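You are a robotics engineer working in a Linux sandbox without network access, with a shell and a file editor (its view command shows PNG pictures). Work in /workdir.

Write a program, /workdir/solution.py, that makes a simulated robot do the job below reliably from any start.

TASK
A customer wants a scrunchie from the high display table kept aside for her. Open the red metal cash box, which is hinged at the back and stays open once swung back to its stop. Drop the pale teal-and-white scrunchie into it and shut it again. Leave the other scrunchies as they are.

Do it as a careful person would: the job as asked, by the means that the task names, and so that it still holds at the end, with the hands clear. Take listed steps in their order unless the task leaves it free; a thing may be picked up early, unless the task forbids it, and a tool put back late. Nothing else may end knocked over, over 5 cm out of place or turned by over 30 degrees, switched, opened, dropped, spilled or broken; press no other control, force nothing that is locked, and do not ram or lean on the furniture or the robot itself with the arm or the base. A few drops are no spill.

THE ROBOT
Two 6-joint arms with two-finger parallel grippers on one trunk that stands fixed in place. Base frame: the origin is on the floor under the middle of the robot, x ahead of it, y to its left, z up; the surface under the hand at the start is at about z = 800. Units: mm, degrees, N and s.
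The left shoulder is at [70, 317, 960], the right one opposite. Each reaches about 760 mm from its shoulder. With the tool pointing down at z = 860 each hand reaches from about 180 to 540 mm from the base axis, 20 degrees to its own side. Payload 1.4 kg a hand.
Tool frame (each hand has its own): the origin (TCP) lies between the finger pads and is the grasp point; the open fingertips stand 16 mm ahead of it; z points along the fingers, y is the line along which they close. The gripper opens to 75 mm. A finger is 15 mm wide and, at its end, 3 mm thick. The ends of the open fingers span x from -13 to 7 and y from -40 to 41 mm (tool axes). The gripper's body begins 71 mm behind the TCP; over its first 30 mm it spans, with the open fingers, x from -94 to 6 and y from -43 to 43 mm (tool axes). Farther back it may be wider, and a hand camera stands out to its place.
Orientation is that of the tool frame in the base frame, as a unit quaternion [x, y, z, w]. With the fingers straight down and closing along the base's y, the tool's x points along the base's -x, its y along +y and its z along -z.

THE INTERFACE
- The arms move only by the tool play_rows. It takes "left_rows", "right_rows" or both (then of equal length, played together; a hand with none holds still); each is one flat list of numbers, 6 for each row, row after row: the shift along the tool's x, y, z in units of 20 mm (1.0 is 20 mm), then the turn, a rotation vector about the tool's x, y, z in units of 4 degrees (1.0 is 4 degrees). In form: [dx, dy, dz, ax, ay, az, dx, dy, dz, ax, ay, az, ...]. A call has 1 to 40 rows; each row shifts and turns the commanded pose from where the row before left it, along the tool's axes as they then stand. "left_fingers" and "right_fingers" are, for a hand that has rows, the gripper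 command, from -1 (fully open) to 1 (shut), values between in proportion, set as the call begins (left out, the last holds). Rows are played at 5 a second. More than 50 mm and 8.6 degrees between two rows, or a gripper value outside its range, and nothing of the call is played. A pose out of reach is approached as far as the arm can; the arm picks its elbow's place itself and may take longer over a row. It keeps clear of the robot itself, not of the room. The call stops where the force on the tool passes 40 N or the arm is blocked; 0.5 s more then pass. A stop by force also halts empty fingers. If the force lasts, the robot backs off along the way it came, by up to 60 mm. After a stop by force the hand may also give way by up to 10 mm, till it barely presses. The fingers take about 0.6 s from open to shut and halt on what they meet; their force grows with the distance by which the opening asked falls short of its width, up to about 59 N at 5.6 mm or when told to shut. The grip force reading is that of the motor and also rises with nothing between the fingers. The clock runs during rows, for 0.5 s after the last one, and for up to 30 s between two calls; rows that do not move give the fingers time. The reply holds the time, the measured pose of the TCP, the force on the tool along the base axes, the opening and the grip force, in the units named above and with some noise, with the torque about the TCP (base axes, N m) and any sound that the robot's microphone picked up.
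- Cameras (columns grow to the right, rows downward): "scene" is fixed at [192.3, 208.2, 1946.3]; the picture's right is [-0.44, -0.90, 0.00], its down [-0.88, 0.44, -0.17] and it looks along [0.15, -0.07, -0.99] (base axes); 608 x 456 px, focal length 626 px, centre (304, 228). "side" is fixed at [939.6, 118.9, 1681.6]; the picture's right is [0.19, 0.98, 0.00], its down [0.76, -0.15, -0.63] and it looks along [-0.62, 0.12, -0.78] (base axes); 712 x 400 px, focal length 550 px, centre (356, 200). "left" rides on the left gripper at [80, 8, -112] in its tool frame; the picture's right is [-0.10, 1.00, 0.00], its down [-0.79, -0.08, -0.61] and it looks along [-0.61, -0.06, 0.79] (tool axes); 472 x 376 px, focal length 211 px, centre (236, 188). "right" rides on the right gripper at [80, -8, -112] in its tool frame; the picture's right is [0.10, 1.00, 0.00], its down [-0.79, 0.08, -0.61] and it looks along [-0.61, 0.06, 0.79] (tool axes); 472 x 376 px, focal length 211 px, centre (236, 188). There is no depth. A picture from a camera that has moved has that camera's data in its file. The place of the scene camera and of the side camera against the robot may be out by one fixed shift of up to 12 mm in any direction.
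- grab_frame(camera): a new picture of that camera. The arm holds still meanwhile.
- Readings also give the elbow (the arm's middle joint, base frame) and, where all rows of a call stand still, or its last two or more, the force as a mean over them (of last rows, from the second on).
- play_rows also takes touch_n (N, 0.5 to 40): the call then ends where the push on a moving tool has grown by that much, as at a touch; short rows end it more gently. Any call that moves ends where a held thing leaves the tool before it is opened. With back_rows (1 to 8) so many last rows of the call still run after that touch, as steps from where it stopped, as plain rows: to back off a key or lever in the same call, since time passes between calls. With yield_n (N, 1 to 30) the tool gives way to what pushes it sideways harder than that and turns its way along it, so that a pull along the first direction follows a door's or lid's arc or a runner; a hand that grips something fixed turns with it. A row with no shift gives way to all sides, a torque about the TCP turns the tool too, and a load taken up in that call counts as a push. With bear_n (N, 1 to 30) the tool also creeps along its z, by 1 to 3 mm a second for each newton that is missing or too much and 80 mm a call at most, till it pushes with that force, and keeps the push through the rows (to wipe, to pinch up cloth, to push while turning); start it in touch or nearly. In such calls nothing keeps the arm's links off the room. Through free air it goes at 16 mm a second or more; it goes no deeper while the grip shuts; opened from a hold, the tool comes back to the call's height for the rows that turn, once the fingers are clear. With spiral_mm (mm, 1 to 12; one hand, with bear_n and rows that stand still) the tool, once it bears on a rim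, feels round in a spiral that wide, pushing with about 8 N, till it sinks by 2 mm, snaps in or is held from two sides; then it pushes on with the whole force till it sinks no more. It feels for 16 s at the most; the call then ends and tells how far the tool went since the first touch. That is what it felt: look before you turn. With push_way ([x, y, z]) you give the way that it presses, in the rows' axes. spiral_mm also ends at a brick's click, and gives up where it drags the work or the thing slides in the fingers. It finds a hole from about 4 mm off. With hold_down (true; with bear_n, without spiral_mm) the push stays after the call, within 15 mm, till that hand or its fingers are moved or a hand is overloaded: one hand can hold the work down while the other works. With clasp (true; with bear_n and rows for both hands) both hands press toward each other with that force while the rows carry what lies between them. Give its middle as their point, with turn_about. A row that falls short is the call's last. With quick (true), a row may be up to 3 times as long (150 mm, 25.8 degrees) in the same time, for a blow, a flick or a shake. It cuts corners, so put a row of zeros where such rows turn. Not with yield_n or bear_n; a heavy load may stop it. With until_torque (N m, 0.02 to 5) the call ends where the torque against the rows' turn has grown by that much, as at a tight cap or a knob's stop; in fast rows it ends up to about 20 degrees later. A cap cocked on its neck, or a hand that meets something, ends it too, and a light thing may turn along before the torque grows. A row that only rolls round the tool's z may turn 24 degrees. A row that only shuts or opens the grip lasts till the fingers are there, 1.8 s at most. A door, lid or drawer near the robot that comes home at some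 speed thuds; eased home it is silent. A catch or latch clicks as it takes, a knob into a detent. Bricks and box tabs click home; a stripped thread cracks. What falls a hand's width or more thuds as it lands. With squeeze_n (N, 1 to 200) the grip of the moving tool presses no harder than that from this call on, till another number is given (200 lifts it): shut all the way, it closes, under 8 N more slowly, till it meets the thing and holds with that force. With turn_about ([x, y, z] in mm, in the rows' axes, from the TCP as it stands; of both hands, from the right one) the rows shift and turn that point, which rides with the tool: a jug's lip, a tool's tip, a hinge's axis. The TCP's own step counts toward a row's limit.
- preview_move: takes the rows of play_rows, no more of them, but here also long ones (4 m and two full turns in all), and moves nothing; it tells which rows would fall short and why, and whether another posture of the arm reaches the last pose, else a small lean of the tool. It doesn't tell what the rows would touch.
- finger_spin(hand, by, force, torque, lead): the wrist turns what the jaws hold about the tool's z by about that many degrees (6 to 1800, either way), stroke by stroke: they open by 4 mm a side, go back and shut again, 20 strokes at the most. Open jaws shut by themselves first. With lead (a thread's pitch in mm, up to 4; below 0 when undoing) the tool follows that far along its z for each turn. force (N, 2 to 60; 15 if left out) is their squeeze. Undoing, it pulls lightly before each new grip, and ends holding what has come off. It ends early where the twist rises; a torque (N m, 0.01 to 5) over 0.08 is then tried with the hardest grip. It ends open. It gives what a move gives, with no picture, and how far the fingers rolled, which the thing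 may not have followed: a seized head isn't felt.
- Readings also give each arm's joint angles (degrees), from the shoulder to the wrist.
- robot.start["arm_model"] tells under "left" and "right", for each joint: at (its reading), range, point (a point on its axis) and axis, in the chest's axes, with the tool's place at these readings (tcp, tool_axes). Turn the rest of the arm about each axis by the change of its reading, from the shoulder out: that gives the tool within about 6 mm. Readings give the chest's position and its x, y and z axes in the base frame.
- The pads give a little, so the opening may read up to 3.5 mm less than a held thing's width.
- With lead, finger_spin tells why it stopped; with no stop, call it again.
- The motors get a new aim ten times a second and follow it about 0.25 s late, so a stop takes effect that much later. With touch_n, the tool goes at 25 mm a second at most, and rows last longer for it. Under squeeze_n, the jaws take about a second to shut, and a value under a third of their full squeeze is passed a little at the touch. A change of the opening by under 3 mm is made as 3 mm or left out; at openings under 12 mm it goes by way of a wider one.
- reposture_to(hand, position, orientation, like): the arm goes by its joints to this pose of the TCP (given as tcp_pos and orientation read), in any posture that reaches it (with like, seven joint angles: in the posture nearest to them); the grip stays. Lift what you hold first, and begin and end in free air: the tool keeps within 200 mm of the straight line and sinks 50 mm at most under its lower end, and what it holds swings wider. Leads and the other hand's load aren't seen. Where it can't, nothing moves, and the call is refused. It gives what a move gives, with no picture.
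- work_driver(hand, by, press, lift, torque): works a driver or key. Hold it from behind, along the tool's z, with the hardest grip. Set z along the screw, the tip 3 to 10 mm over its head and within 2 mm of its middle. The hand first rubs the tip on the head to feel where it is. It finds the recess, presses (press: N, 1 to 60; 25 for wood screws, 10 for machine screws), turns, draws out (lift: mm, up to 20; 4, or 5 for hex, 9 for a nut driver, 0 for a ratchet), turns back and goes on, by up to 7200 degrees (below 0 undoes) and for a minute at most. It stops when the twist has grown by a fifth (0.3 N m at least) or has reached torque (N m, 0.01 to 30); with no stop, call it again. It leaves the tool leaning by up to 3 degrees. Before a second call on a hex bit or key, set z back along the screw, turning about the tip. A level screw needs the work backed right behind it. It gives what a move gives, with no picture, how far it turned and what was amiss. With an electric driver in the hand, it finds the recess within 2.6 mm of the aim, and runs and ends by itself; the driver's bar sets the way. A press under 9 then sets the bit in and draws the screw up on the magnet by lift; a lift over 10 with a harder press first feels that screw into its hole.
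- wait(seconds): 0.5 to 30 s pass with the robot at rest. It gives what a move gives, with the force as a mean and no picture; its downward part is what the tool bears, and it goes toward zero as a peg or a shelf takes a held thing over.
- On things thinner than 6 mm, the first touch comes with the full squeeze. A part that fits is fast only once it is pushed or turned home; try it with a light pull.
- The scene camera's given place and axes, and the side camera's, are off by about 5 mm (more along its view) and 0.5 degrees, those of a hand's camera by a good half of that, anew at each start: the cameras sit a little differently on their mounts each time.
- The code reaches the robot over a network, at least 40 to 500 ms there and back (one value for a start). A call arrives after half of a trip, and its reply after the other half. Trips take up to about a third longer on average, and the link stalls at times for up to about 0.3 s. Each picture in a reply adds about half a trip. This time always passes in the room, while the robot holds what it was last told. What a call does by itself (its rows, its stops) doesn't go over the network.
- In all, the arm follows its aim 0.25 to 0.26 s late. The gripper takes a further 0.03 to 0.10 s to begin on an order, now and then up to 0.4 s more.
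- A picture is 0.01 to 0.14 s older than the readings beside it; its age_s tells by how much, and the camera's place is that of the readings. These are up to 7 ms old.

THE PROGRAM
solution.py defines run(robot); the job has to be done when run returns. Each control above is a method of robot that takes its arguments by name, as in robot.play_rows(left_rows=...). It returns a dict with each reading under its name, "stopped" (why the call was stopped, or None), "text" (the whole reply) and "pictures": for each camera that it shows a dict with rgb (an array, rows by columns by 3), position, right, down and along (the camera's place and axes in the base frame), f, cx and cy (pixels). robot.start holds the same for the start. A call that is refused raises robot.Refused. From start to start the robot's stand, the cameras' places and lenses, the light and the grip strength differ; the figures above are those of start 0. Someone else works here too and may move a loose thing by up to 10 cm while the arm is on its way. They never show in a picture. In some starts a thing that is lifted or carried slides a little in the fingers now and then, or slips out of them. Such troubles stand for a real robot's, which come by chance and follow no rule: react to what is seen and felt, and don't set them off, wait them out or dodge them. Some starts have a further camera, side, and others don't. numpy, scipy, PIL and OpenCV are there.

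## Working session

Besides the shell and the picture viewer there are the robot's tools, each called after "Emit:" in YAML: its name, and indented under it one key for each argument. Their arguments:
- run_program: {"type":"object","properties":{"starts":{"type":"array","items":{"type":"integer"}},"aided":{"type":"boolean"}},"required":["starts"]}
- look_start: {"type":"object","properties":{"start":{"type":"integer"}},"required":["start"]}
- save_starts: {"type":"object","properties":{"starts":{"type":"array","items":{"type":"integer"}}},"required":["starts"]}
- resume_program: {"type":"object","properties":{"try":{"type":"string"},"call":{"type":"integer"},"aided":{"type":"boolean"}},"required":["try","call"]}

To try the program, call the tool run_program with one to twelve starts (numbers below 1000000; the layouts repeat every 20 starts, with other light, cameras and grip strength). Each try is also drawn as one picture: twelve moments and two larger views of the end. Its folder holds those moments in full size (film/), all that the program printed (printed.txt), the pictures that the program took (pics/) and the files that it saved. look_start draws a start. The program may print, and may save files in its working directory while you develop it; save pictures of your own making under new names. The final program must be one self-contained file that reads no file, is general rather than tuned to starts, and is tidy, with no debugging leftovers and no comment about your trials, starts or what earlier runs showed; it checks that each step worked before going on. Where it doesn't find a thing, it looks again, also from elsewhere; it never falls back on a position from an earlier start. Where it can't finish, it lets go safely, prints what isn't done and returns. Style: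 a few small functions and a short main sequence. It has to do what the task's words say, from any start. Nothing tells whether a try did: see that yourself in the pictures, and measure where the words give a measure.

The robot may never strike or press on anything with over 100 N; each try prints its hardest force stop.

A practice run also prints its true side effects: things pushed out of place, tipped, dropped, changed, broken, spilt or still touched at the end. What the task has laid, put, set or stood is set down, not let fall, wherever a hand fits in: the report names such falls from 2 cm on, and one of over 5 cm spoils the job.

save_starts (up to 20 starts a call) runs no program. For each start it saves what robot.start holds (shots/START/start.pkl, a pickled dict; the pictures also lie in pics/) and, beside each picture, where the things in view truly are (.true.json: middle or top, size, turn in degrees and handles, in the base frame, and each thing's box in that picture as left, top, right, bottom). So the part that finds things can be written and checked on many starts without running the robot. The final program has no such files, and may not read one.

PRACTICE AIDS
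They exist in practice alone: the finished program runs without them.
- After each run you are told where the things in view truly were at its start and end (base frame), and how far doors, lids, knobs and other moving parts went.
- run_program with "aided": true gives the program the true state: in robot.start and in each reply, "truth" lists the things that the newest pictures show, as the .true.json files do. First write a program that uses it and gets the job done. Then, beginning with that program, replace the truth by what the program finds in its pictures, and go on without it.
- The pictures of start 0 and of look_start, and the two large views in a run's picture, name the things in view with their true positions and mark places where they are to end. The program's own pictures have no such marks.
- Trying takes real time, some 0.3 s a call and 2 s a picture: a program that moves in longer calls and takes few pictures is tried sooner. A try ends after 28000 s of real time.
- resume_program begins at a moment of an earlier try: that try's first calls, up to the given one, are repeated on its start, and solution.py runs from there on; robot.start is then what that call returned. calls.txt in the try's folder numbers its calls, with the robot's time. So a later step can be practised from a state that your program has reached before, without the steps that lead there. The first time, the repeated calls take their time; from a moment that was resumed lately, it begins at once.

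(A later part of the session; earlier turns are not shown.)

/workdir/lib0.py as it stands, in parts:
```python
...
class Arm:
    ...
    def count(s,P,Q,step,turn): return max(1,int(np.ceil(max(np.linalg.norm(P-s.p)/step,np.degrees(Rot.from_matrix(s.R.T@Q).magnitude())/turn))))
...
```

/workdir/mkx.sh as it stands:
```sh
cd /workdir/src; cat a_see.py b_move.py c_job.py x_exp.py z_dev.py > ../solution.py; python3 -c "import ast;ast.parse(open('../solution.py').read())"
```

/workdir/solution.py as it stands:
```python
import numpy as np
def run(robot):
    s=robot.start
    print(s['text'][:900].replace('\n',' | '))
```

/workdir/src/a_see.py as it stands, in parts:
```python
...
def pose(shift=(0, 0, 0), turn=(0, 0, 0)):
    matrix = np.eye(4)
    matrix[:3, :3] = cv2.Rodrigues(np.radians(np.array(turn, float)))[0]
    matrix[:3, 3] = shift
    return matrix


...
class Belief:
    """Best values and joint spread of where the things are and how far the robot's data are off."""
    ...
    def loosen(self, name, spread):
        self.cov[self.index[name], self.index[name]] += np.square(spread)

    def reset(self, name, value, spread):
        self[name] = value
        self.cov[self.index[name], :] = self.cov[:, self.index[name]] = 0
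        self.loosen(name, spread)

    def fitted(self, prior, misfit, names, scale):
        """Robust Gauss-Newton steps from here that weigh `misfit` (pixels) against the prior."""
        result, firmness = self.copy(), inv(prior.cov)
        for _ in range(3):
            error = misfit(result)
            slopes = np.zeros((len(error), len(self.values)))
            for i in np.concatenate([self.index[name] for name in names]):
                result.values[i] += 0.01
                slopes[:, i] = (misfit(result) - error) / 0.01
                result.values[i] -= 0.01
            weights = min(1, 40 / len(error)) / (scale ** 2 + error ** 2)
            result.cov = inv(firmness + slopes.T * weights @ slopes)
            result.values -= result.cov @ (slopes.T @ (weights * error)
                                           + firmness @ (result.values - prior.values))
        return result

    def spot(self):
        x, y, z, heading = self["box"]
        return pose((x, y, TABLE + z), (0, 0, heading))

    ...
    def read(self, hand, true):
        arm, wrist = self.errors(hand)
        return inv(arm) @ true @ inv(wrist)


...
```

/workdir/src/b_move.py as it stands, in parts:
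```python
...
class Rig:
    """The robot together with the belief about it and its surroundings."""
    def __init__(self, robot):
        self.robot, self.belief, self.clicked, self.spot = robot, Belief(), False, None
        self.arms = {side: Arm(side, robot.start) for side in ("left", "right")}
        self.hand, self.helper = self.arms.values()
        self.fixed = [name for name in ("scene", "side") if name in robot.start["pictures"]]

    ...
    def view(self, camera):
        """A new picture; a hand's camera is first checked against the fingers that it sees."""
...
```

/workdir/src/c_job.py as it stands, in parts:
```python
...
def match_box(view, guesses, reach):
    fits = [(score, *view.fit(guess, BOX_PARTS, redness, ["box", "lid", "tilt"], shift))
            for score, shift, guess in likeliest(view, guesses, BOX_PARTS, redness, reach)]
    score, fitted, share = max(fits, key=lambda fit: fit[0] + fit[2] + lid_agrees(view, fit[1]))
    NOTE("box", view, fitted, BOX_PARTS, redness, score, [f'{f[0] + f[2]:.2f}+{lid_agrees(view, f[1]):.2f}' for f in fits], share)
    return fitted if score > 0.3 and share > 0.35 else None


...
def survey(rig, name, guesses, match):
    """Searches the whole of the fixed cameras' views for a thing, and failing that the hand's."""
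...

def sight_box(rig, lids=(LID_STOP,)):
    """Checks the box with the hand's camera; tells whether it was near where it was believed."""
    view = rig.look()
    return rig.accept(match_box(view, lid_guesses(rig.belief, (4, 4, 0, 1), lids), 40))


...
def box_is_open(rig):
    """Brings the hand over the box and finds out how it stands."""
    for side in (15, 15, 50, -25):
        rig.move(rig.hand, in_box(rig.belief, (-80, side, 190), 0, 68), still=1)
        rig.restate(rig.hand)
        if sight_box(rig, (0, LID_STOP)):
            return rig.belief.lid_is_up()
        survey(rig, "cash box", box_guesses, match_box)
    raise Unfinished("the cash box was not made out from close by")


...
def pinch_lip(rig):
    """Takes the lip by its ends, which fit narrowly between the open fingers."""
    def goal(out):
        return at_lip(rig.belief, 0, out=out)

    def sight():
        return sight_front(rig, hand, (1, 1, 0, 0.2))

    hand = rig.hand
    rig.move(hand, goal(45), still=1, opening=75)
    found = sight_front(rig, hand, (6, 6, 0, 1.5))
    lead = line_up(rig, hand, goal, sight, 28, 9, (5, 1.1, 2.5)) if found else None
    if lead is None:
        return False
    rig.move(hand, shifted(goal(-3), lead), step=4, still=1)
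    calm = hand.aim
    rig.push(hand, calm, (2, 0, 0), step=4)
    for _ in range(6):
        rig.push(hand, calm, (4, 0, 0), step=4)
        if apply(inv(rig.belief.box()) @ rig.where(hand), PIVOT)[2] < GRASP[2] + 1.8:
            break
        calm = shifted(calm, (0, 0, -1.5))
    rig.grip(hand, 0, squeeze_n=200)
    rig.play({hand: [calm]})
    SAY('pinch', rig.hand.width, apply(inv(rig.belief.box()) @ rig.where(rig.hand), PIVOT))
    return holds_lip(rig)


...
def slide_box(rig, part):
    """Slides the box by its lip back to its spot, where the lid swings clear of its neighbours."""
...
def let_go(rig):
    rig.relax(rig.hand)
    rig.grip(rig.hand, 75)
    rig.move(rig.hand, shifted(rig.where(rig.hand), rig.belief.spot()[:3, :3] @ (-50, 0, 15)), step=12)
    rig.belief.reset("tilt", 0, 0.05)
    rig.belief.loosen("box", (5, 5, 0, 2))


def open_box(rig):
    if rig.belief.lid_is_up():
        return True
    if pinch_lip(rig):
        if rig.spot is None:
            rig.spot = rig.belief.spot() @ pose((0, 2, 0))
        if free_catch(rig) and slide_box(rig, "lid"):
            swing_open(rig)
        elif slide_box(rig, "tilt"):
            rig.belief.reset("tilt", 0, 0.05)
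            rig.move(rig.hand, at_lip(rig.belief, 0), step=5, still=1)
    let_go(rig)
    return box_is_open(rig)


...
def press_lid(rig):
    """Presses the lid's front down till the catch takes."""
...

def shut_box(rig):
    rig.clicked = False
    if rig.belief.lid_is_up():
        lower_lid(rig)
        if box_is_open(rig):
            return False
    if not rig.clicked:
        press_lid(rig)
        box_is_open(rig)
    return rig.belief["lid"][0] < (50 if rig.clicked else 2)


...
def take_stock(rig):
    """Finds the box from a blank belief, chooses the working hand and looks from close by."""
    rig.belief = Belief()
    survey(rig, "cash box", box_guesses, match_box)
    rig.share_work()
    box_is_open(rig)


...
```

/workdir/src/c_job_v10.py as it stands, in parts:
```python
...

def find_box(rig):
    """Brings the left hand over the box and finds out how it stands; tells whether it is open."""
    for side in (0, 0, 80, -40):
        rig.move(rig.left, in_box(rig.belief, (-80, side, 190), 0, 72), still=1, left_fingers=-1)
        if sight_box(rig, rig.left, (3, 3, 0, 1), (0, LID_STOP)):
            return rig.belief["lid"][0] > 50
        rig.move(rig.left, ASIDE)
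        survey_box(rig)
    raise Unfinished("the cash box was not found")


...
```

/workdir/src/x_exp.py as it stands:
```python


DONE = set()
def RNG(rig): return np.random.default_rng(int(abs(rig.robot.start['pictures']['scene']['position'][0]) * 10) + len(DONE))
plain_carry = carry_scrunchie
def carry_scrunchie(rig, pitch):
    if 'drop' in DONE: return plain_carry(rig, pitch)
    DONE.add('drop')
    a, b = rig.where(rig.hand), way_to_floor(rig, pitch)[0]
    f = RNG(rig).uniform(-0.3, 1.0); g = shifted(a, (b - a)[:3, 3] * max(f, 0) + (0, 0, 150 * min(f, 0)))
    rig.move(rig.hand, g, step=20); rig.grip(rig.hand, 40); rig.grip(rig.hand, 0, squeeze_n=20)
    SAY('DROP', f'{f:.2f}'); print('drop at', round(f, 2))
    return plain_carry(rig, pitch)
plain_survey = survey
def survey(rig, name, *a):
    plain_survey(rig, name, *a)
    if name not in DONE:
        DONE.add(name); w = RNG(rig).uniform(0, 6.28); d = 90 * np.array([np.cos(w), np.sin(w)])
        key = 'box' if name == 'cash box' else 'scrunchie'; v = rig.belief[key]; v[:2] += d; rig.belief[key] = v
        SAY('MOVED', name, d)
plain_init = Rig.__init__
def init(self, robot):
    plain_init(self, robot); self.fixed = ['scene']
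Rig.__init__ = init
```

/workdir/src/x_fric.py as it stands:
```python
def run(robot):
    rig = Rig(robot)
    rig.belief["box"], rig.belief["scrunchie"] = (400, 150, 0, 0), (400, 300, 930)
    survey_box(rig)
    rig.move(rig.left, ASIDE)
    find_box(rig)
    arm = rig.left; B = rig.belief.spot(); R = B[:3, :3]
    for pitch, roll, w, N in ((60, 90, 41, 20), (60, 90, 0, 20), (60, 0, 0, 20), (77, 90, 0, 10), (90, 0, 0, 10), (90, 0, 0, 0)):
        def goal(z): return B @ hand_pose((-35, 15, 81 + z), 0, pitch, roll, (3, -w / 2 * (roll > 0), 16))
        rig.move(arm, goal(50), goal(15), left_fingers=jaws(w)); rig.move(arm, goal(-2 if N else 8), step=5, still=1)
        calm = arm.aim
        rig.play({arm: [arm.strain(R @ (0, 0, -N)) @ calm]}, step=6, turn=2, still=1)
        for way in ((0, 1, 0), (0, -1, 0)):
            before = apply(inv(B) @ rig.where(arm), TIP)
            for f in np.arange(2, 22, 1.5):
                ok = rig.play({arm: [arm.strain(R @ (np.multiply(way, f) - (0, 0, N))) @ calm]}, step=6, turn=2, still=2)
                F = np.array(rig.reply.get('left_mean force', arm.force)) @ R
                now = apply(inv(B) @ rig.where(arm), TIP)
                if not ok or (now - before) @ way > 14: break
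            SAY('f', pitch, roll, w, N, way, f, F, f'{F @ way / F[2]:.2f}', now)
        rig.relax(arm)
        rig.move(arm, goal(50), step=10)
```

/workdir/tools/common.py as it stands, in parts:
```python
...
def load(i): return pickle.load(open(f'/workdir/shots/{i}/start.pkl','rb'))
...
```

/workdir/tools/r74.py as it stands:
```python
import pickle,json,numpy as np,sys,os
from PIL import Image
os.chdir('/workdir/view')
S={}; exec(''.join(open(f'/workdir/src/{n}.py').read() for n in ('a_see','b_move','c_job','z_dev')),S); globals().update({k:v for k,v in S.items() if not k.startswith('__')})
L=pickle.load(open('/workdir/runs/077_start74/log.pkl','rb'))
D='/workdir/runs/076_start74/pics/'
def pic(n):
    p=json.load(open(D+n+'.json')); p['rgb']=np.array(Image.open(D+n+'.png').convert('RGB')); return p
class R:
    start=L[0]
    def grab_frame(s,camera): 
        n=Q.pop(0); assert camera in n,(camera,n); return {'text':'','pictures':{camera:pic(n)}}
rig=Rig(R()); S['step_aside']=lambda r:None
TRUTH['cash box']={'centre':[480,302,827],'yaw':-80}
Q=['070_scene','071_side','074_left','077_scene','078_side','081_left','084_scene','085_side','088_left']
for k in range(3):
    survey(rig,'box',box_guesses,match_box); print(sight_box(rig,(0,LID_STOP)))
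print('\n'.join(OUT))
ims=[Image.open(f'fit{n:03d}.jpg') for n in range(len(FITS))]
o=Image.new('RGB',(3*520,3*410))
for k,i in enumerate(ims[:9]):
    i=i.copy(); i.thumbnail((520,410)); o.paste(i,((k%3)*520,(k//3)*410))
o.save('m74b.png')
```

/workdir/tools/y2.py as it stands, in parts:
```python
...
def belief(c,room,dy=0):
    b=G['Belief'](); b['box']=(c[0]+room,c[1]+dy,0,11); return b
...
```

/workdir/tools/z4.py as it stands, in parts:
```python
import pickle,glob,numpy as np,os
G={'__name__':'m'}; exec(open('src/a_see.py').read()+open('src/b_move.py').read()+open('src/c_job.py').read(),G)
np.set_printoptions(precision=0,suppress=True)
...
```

View /workdir/view/m74b.png

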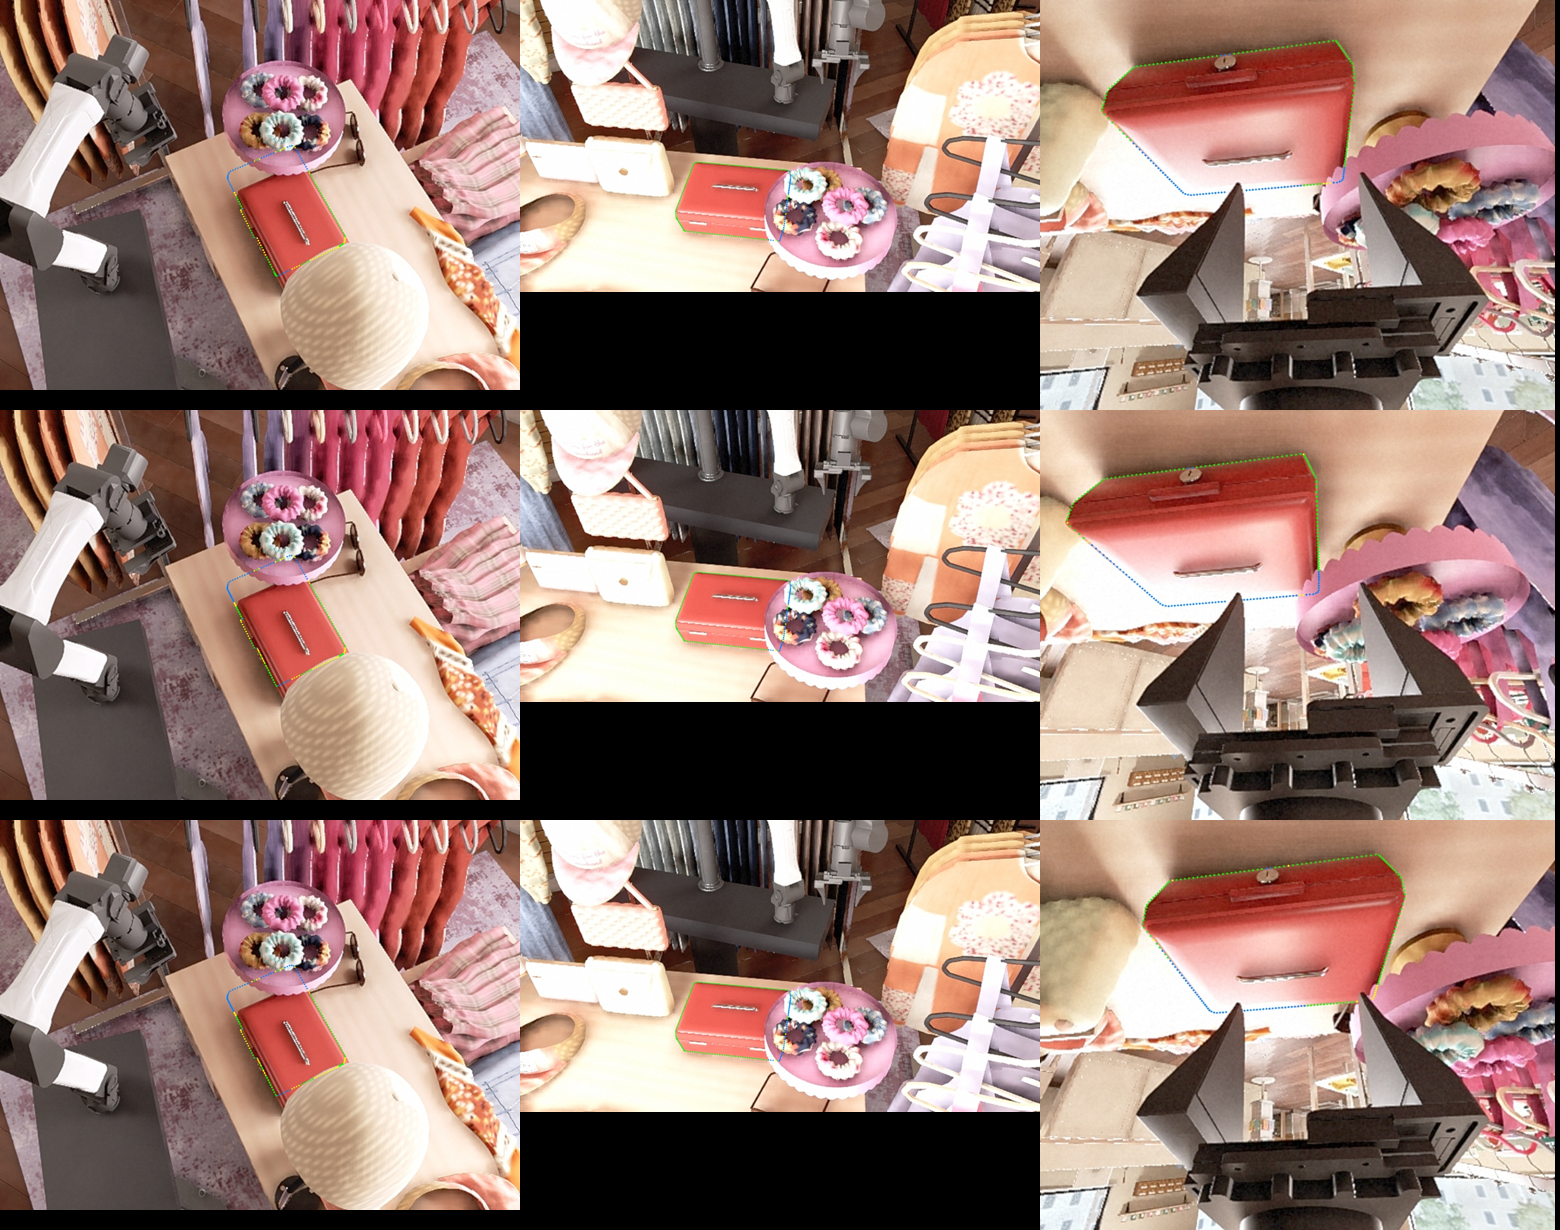

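```bash
cd /workdir; cp src/x_exp.py src/x_exp_stress.py; python3 - <<'E'
s=open('src/c_job.py').read()
def rep(a,b):
    global s
    assert s.count(a)==1,(a,s.count(a))
    s=s.replace(a,b)
rep("""    return fitted if score > 0.3 and share > 0.35 else None
""","""    if share < 0.6 and not view.arm:  # the edge of what hides the box may have passed for its own
        fitted.loosen("box", (25, 25, 0, 2))
    return fitted if score > 0.3 and share > 0.35 else None
""")
rep("""        survey(rig, "cash box", box_guesses, match_box)
    raise Unfinished""","""        find_box(rig)
    raise Unfinished""")
rep('''def sight_box(rig, lids''','''def find_box(rig):
    """Finds the box with all that was believed of it and of the cameras set aside."""
    rig.belief.forget()
    survey(rig, "cash box", box_guesses, match_box)


def sight_box(rig, lids''')
rep('''    """Finds the box from a blank belief, chooses the working hand and looks from close by."""
    rig.belief = Belief()
    survey(rig, "cash box", box_guesses, match_box)
''','''    """Finds the box, chooses the working hand and looks from close by."""
    find_box(rig)
''')
open('src/c_job.py','w').write(s)
s=open('src/a_see.py').read()
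rep('''    def fitted(self, prior''','''    def forget(self):
        """Returns to what was known at the start, but for the scrunchie, which may be in the hand."""
        for name in self.SPREAD.keys() - {"scrunchie", "ruffle", "lean"}:
            self.reset(name, Belief()[name], self.SPREAD[name])

    def fitted(self, prior''')
open('src/a_see.py','w').write(s)
open('src/x_exp.py','w').write('''

plain_init = Rig.__init__
def init(self, robot):
    plain_init(self, robot); self.spot = pose((456, 245, 800), (0, 0, 11.3)) @ pose((0, 2, 0))
Rig.__init__ = init
''')
E
python3 tools/r74.py; sh mkx.sh
```

```text
True
True
True
  fit0 box scene 0.66 ['1.09+0.86', '1.01+0.86'] sh 0.43 tilt -0.0 lid 0.3/None err [-19.7  42.5   2.4  -0.2]
  fit1 box side 0.74 ['1.40+0.37'] sh 0.65 tilt 0.0 lid 0.7/None err [-6.3 10.2  2.1  0.2]
  fit2 box left 0.60 ['1.22+0.91', '0.83+0.11'] sh 0.61 tilt 0.0 lid 0.5/None err [-0.5 -1.3  0.3  0.6]
  fit3 box scene 0.66 ['1.09+0.87', '1.04+0.86'] sh 0.43 tilt 0.0 lid 0.3/None err [-17.2  32.7   0.4  -0.1]
  fit4 box side 0.72 ['1.22+0.38'] sh 0.50 tilt 0.0 lid 0.7/None err [  0.2 -11.2   0.2   0.2]
  fit5 box left 0.56 ['1.16+0.92', '0.79+0.08'] sh 0.59 tilt 0.0 lid 0.3/None err [-0.7 -1.1  0.1  0.5]
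  fit6 box scene 0.66 ['1.10+0.87', '1.05+0.86'] sh 0.44 tilt 0.0 lid 0.3/None err [-14.5  25.8   0.2  -0.1]
  fit7 box side 0.73 ['1.22+0.39'] sh 0.50 tilt 0.0 lid 0.7/None err [ -0.2 -10.3  -0.    0.1]
  fit8 box left 0.66 ['1.35+0.90', '0.85+0.08'] sh 0.69 tilt 0.0 lid 0.1/None err [-1.8  1.1 -0.2  0.4]
```

```bash
cd /workdir; python3 - <<'E'
import pickle,numpy as np
L=pickle.load(open('runs/077_start74/log.pkl','rb'))
am=L[0]['arm_model']
def plain(x):
    if isinstance(x,dict): return {k:plain(v) for k,v in x.items()}
    return np.asarray(x).tolist()
open('src/x_resume.py','w').write('''

ARM_MODEL = %r
resumed_run = run
def run(robot):
    s = dict(robot.start); s.setdefault('arm_model', ARM_MODEL)
    s['pictures'] = {c: robot.grab_frame(camera=c)['pictures'][c] for c in ('scene', 'side', 'left', 'right')}
    robot.start = s
    resumed_run(robot)
''' % plain(am))
E
cd src; cat a_see.py b_move.py c_job.py x_exp.py x_resume.py z_dev.py > ../solution.py
```

```text
(no output)
```

Emit:
resume_program:
  try: "076_start74"
  call: 50
  aided: true

```text
start 74: the program ran to its end; ended at 297 s after 128 calls; force stops 1, the hardest at 40 N; side effects: none; picture: runs/081_start74/film.png
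truly, at the start (base frame, mm): scrunchie middle [497.0, 473.0, 971.0], turned -10.0 degrees; cash box middle [457.0, 243.0, 826.0], turned -79.0 degrees; shoe riser middle [515.0, -407.0, 828.0], turned 100.0 degrees; sneaker middle [516.0, -412.0, 904.0], turned 94.0 degrees; zip pouch middle [503.0, -165.0, 857.0], turned 100.0 degrees; scrunchie middle [458.0, 502.0, 943.0], turned -110.0 degrees; scrunchie middle [489.0, 601.0, 943.0], turned -160.0 degrees; sweater on a hanger middle [156.0, 942.0, 941.0], turned 86.0 degrees; sweater on a hanger middle [111.0, 945.0, 941.0], turned 86.0 degrees; quilted handbag middle [484.0, 25.0, 880.0], turned 100.0 degrees; visor middle [689.0, -121.0, 836.0], turned 96.0 degrees; sweater on a hanger middle [65.0, 949.0, 941.0], turned 86.0 degrees; woven shoulder bag middle [436.0, 11.0, 1072.0], turned 100.0 degrees; pedestal tray middle [521.0, 534.0, 873.0], turned 100.0 degrees; scrunchie middle [526.0, 563.0, 971.0], turned -60.0 degrees; sweater on a hanger middle [20.0, 952.0, 941.0], turned 86.0 degrees
truly, at the end (base frame, mm): scrunchie middle [445.0, 304.0, 817.0], turned -2.0 degrees; cash box middle [446.0, 253.0, 827.0], turned -75.0 degrees; scrunchie middle [465.0, 502.0, 943.0], turned -105.0 degrees; scrunchie middle [488.0, 604.0, 943.0], turned -155.0 degrees; scrunchie middle [528.0, 569.0, 971.0], turned -55.0 degrees; woven shoulder bag middle [436.0, 11.0, 1072.0], turned 100.0 degrees; zip pouch middle [503.0, -165.0, 857.0], turned 100.0 degrees; pedestal tray middle [526.0, 539.0, 873.0], turned 105.0 degrees; cash box lid middle [444.0, 252.0, 876.0], turned to -0.0 degrees (shut 0.0, open 105.0); sneaker middle [516.0, -412.0, 904.0], turned 94.0 degrees; scrunchie middle [569.0, 479.0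, 943.0], turned 105.0 degrees; shoe riser middle [515.0, -407.0, 828.0], turned 100.0 degrees; scrunchie middle [587.0, 576.0, 943.0], turned 155.0 degrees; quilted handbag middle [484.0, 25.0, 880.0], turned 100.0 degrees
truly, parts that move: cash box lid turns from 0 (shut) to 105 (open) degrees: 0 at the start, 0 to 105 on the way, -0 at the end
Done.
```

```bash
cd /workdir; grep -vE 'fall short|foot False|^servo' runs/081_start74/out.txt | sed -E 's/ +/ /g; s/\[ /[/g' | cut -c1-200 | head -48; python3 - <<'E'
import pickle
L=pickle.load(open('runs/081_start74/log.pkl','rb'))
last=None
for k,r in enumerate(L):
    for t in r.get('truth',[]):
        if t['name']=='pedestal tray':
            v=(tuple(t['centre']),t['yaw'])
            if v!=last: print(k,r['time'],v); last=v
E
```

```text
 fit0 box scene 0.66 ['1.10+0.86', '1.01+0.86'] sh 0.44 tilt 0.0 lid 0.4/-0.0 err [-19.2 42.7 2.5 -0.2]
 fit1 box side 0.75 ['1.41+0.38'] sh 0.65 tilt 0.0 lid 0.9/-0.0 err [-6.5 9.7 2.1 0.1]
 fit2 box left 0.67 ['1.34+0.93', '0.84+0.08'] sh 0.67 tilt 0.0 lid 0.3/-0.0 err [-1.5 -1. -0.1 0.6]
TRY open_box
 fit3 box left 0.76 [4 0] sh 0.91 tilt 0.0 lid 0.4/-0.0 err [-0.7 1.5 -0.4 0.4]
 fit4 box left 0.82 [0 0] sh 0.95 tilt 0.0 lid 0.3/-0.0 err [0. 2.7 -0.4 0.9]
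pinch 69.7 [-85.6 -0.4 55.9]
tilt [7.1 -10.8 1.7] l [-121.2 -40. 80.7] F[-1.9 5.6 -7.2] w69.7 box [-32. -29.7 11.8] 7.0 8 lid 0.1
 fit5 box right 0.63 [-40 4] sh 0.91 tilt 10.5 lid 0.0/0.1 err [-4.2 -6.1 -6.6 -0.4]
 fit6 box right 0.55 [0 4] sh 0.94 tilt 10.5 lid 0.0/0.1 err [-2.5 -7. -7.4 -0.7]
 fit7 box right 0.61 [0 0] sh 0.78 tilt 10.5 lid 0.0/0.1 err [-0.9 -7.1 -7.5 -0.7]
 fit8 box right 0.64 [0 0] sh 0.89 tilt 10.5 lid 0.0/0.1 err [-0.7 -7. -7.5 -0.7]
stem3 25 l [-93.6 0.1 52.1] F[0.8 4.5 -5.5] w69.7 h2p56 r [-74.3 2.7 24.3] F[-8. -0.8 5.2] w51.5 h23p13 box [-38.3 -28.3 5.1] 6.0 8 lid 0.1
pull 10 7.0 57 l [-96.3 0.9 52.8] F[11.3 0.3 -5.3] w69.7 h2p57 r [-73.9 2.6 24.1] F[-9.1 -1.2 4.4] w51.2 h23p13 box [-38.5 -28.3 6.1] 7.0 9 lid 0.1
pull 16 8.3 76 l [-93.8 0.1 52.4] F[18.3 1.5 -8.2] w69.7 h2p57 r [-68.6 1.2 23.8] F[-12. -0.2 5. ] w51.0 h23p12 box [-39.7 -29.1 5.5] 7.0 10 lid 0.1
pull 22 9.6 95 l [-93.3 0.6 53.8] F[25.1 0.2 -8.8] w69.7 h2p56 r [-65.9 1. 23.3] F[-19.1 -2.1 5.7] w50.7 h22p12 box [-39.7 -29.1 5.4] 7.0 10 lid 0.1
pull 23 10.9 98 l [-93. -1.5 54.5] F[24.3 1.1 -10.3] w69.7 h2p55 r [-64.2 0.4 22.1] F[-19. -1.6 6.4] w50.7 h22p11 box [-39.9 -31.4 8. ] 6.0 10 lid 0.2
pull 23 12.2 98 l [-92.3 -0.6 54.6] F[24.4 -0.2 -10.2] w69.7 h2p54 r [-62.8 2. 20.2] F[-19.1 -2.1 5.7] w50.7 h23p10 box [-40.8 -32.5 10.2] 6.0 10 lid 0.2
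pull 23 13.5 98 l [-92.4 0.1 55.7] F[24.5 -0.5 -10. ] w69.7 h1p53 r [-61.9 2.8 18.1] F[-18.8 -1.5 5.4] w50.7 h23p9 box [-41.6 -32.7 12.5] 6.0 10 lid 0.2
pull 23 13.8 98 l [-92.6 0. 55.7] F[22.9 0.1 -9.2] w69.7 h2p52 r [-60.5 2.8 15.1] F[-19. -2.1 4.6] w50.7 h23p8 box [-41.8 -33.1 15.6] 6.0 10 lid 0.2
pull 23 14.1 98 l [-96. 1.8 55.4] F[23. 0.1 -8.7] w69.7 h2p51 r [-58.7 2.8 11.9] F[-18.8 -1.8 4. ] w50.7 h23p6 box [-45.5 -31.9 22.8] 6.0 7 lid 0.2
 ! 50 stopped in row 3 (right hand): the force on the tool passed its limit at 40 N (the readings are from
pull 23 14.4 0 l [-88. -4.1 68.9] F[21.3 1.6 -4.4] w69.9 h1p46 r [-46.5 -7.9 16.1] F[-21.4 -3.6 2.6] w52.0 h21p4 box [-38.2 -33.2 -12.9] 7.0 0 lid 20.4
pull end l [-88.3 -4.1 68.5] F[2. -0.4 -1.1] w69.7 h1p46 r [-54.2 1.4 12.8] F[0. -0.7 0.3] w48.9 h24p4 box [-38.2 -33.2 -12.9] 7.0 0 lid 20.3
restate right [-6.3 -1.1 0.6] [-0.1 -1. 1.8]
foot True 20.1
foot True 17.8
slide [5. -10.2] -14.9 l [-82.1 0. 109.9] F[5.9 -1.5 -3.4] w69.7 box [-45.6 -32.6 0. ] 7.0 0 lid 17.8
slide [5.4 -9.3] -13.6 l [-80.6 0. 114. ] F[-0.8 2.2 -4.5] w69.7 box [-45.5 -32.8 0. ] 7.0 0 lid 19.3
slide [4.7 -5.3] -7.1 l [-77.3 0. 121.9] F[-1.9 3.7 -4.8] w69.7 box [-43.9 -36.3 0. ] 6.0 0 lid 21.8
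slide [4.9 -2. ] -2.2 l [-74.2 0. 128.5] F[-2.9 3.1 -5.2] w69.7 box [-41.5 -38.6 1. ] 5.0 1 lid 23.7
 ! 73 stopped in row 36 (left hand): the held thing left the tool; the commanded pose is now the measured 
swing [78, 66, 58] l [103.6 4.5 207. ] F[6.9 -2. 4.5] w45.0 box [-43. -41.3 -1. ] 5.0 0 lid 105.0
restate left [-0.2 -0.8 -1.6] [0. 0.1 -0.5]
 fit9 box left 0.55 ['1.19+0.00', '1.37+1.00'] sh 0.82 tilt 0.0 lid 105.3/105.0 err [6. -3.3 -7.5 -0.7]
TRY stow_scrunchie
 fit10 scr scene 0.58 [28 -76] miss 0 sh 0.00 [1.] lean [0. 0.]/0 err [-91. -113.1 16.2]
 fit11 scr side 0.61 [8 4] miss 3 sh 0.00 [1.] lean [0. 0.]/0 err [-92. -103.2 7.4]
 fit12 scr left 0.77 [-4 24] miss 15 sh 0.00 [1.] lean [0. 0.]/0 err [-85.1 -105.7 19. ]
 fit13 scr left 0.79 [0 12] miss 6 sh 0.00 [1.] lean [0. 0.]/0 err [-81.3 -105.5 25. ]
 fit14 scr left 0.83 0.97 0.98 0.38 0.84 0.97 0.97 0.96 sh 0.98 [-1.4] lean [-1.9 -0.6]/0 err [-80.3 -105.9 27.3]
pitch 63
 fit15 scr left 0.87 0.96 sh 0.96 [-1.5] lean [-2. -0.7]/0 err [-80.1 -105.9 27.1]
down [2.7 0.4 6.9] [-0.3 1. 1.4]
grip 19.0
 fit16 box left 0.58 ['1.41+0.69'] sh 0.83 tilt 0.0 lid 104.7/105.0 err [9.2 -1.2 -7.3 -0. ]
laid l [4.1 17.9 21.2] F[-1.2 -0.6 1.3] w14.6 box [-45.5 -38.5 -1. ] 5.0 0 lid 105.0
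 fit17 box left 0.50 ['1.02+0.00', '1.37+1.00'] sh 0.88 tilt 0.0 lid 105.9/105.0 err [6.3 -0.7 -7.3 -0.2]
0 96.3 ((521.0, 534.0, 873.0), 100.0)
73 204.0 ((526.0, 539.0, 873.0), 105.0)
```

```bash
cd /workdir; python3 - <<'E'
s=open('src/c_job.py').read()
def rep(a,b):
    global s
    assert s.count(a)==1,(a,s.count(a))
    s=s.replace(a,b)
rep('''    rig.belief.forget()
    survey(rig, "cash box", box_guesses, match_box)
''','''    rig.belief.forget()
    survey(rig, "cash box", box_guesses, match_box)
    rig.sightings.append(rig.belief.spot())
''')
rep('''        if rig.spot is None:
            rig.spot = rig.belief.spot() @ pose((0, 2, 0))
''','''        if rig.spot is None:  # where it first stood, even if someone has moved it since
            rig.spot = rig.sightings[0] @ inv(rig.sightings[-1]) @ rig.belief.spot() @ pose((0, 2, 0))
''')
rep('''def shut_box(rig):
''','''def return_box(rig):
    """Slides the box back to its spot if someone has moved it while it stood open."""
    if rig.spot is not None and norm((rig.spot - rig.belief.spot())[:2, 3]) > 30:
        if pinch_lip(rig):
            slide_box(rig, "tilt")
        let_go(rig)
        box_is_open(rig)
        rig.clicked = False


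def shut_box(rig):
''')
rep('''            return False
    if not rig.clicked:
        press_lid(rig)
''','''            return False
    return_box(rig)
    if not rig.clicked:
        press_lid(rig)
''')
open('src/c_job.py','w').write(s)
s=open('src/b_move.py').read()
rep('''        self.robot, self.belief, self.clicked, self.spot = robot, Belief(), False, None
''','''        self.robot, self.belief, self.clicked = robot, Belief(), False
        self.sightings, self.spot = [], None  # of the box from afar, and where it belongs
''')
open('src/b_move.py','w').write(s)
open('src/x_exp.py','w').write('''

plain_init = Rig.__init__
def init(self, robot):
    plain_init(self, robot); self.spot = pose((510, 255, 800), (0, 0, 11.3))
Rig.__init__ = init
plain_shut = shut_box
def shut_box(rig):
    rig.spot = pose((456, 245, 800), (0, 0, 11.3)) @ pose((0, 2, 0))
    return plain_shut(rig)
''')
E
cd src; cat a_see.py b_move.py c_job.py x_exp.py x_resume.py z_dev.py > ../solution.py
```

```text
(no output)
```

Emit:
resume_program:
  try: "076_start74"
  call: 50
  aided: true

```text
start 74: the program ran to its end; ended at 337 s after 161 calls; force stops 0; side effects: none; picture: runs/082_start74/film.png
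truly, at the start (base frame, mm): scrunchie middle [497.0, 473.0, 971.0], turned -10.0 degrees; cash box middle [457.0, 243.0, 826.0], turned -79.0 degrees; shoe riser middle [515.0, -407.0, 828.0], turned 100.0 degrees; sneaker middle [516.0, -412.0, 904.0], turned 94.0 degrees; zip pouch middle [503.0, -165.0, 857.0], turned 100.0 degrees; scrunchie middle [458.0, 502.0, 943.0], turned -110.0 degrees; scrunchie middle [489.0, 601.0, 943.0], turned -160.0 degrees; sweater on a hanger middle [156.0, 942.0, 941.0], turned 86.0 degrees; sweater on a hanger middle [111.0, 945.0, 941.0], turned 86.0 degrees; quilted handbag middle [484.0, 25.0, 880.0], turned 100.0 degrees; visor middle [689.0, -121.0, 836.0], turned 96.0 degrees; sweater on a hanger middle [65.0, 949.0, 941.0], turned 86.0 degrees; woven shoulder bag middle [436.0, 11.0, 1072.0], turned 100.0 degrees; pedestal tray middle [521.0, 534.0, 873.0], turned 100.0 degrees; scrunchie middle [526.0, 563.0, 971.0], turned -60.0 degrees; sweater on a hanger middle [20.0, 952.0, 941.0], turned 86.0 degrees
truly, at the end (base frame, mm): scrunchie middle [453.0, 297.0, 817.0], turned -8.0 degrees; cash box middle [450.0, 249.0, 827.0], turned -78.0 degrees; scrunchie middle [458.0, 502.0, 943.0], turned -110.0 degrees; scrunchie middle [489.0, 601.0, 943.0], turned -160.0 degrees; scrunchie middle [526.0, 563.0, 971.0], turned -60.0 degrees; woven shoulder bag middle [436.0, 11.0, 1072.0], turned 100.0 degrees; zip pouch middle [503.0, -165.0, 857.0], turned 100.0 degrees; pedestal tray middle [521.0, 534.0, 873.0], turned 100.0 degrees; scrunchie middle [559.0, 469.0, 943.0], turned 100.0 degrees; sneaker middle [516.0, -412.0, 904.0], turned 94.0 degrees; cash box lid middle [448.0, 249.0, 876.0], turned to -0.0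 degrees (shut 0.0, open 105.0); shoe riser middle [515.0, -407.0, 828.0], turned 100.0 degrees; scrunchie middle [585.0, 565.0, 943.0], turned 150.0 degrees; quilted handbag middle [485.0, 23.0, 880.0], turned 100.0 degrees
truly, parts that move: cash box lid turns from 0 (shut) to 105 (open) degrees: 0 at the start, 0 to 105 on the way, -0 at the end
Done.
```

```bash
cd /workdir; sed -n '/TRY shut/,$p' runs/082_start74/out.txt | grep -vE 'fall short|foot False|^servo' | sed -E 's/ +/ /g; s/\[ /[/g' | cut -c1-170; python3 - <<'E'
import pickle
L=pickle.load(open('runs/082_start74/log.pkl','rb'))
print([(k,r['time'],[l for l in r['text'].split('\n') if 'click' in l or 'thud' in l]) for k,r in enumerate(L) if 'click' in r['text'] or 'thud' in r['text']])
E
```

```text
TRY shut_box
 fit17 box left 0.41 ['1.23+0.98'] sh 0.82 tilt 0.0 lid 105.0/105.0 err [1.3 1.2 -7.3 -2.1]
caged 55 66 l [147.9 57.1 185.5] F[-1.4 -0.5 1.3] w62.4 box [11.6 -49.7 0. ] 2.0 0 lid 105.0
tipped l [51.9 59.1 183.1] F[4.9 -1.2 1.1] w62.4 box [11.6 -49.7 0. ] 2.0 0 lid 75.1
low l [-48.1 57.4 81.7] F[4. -1. -0.9] w62.7 box [11.5 -50.7 0. ] 2.0 0 lid 5.5
down l [-52.8 58.7 75.2] F[-2.9 -1.3 4.6] w62.4 box [11.5 -50.7 0. ] 2.0 0 lid 1.7
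 ! 126 heard: click
 fit18 box left 0.71 ['1.42+0.96', '0.81+0.06'] sh 0.71 tilt 0.0 lid 0.7/-0.0 err [1.9 -1.3 -7.2 -1.2]
 fit19 box left 0.76 [-4 4] sh 0.95 tilt 0.0 lid 0.6/-0.0 err [5.9 -2.9 -7. -1. ]
 fit20 box left 0.76 [0 0] sh 1.00 tilt 0.0 lid 0.8/-0.0 err [8.2 -2.6 -7. -1.1]
 fit21 box left 0.79 [0 0] sh 0.95 tilt 0.0 lid 0.9/-0.0 err [7.3 -2.8 -7.1 -0.9]
pinch 69.7 [-84.8 0.1 55.8]
slide [-54.5 4.8] 4.9 l [-91.9 0. 51.9] F[-0.3 -1.4 4.6] w69.7 box [10.3 -51. 0.1] 2.0 0 lid -0.0
slide [-4. 0.9] 1.4 l [-92. -0. 51.9] F[5.7 -1.8 0.2] w69.7 box [-38.5 -46.6 -0.1] 2.0 0 lid 0.1
 fit22 box left 0.59 ['1.31+0.95', '0.71+0.03'] sh 0.71 tilt 0.0 lid 0.6/-0.0 err [1. -2.7 -6.7 -0.5]
press 5 l [-55.4 -0.1 85.6] F[1.5 -0.7 7. ] w0.0 box [-40. -45.9 -0. ] 2.0 0 lid -0.0
press 10 l [-55.7 0.2 85.2] F[-1.4 1.2 9.2] w0.0 box [-40. -45.9 -0. ] 2.0 0 lid -0.0
press 15 l [-56. 0.5 84.8] F[2.5 0. 15.3] w0.0 box [-40. -45.9 -0. ] 2.0 0 lid -0.0
press 20 l [-56.4 0.8 84.3] F[0. -0.3 20. ] w0.0 box [-40. -45.9 -0. ] 2.0 0 lid -0.0
press 25 l [-59. 1.7 81. ] F[-0.4 1.4 23.2] w0.0 box [-40. -45.9 -0. ] 2.0 0 lid -0.0
 fit23 box left 0.73 ['1.46+0.97', '0.67+0.07'] sh 0.73 tilt 0.0 lid 0.7/-0.0 err [1.6 -2.1 -6.7 -0.5]
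end l [-80.6 11.9 188.1] F[1. -0. -2.1] w0.0 box [-40. -46. -0.] 2.0 0 lid -0.0
[(126, 276.6, ['heard: click'])]
```

```bash
cd /workdir && for f in a_see b_move c_job; do cp src/$f.py src/${f}_v21.py; done && python3 tools/final.py && cp solution.py src/final_v21.py && wc -l solution.py && ls
```

```text
never used: {'run'}
undefined: set()
lines 1168 long: []
1168 solution.py
body.py
head.py
lib0.py
mk.sh
mkx.sh
pics
runs
shots
solution.py
src
start0
tools
view
```

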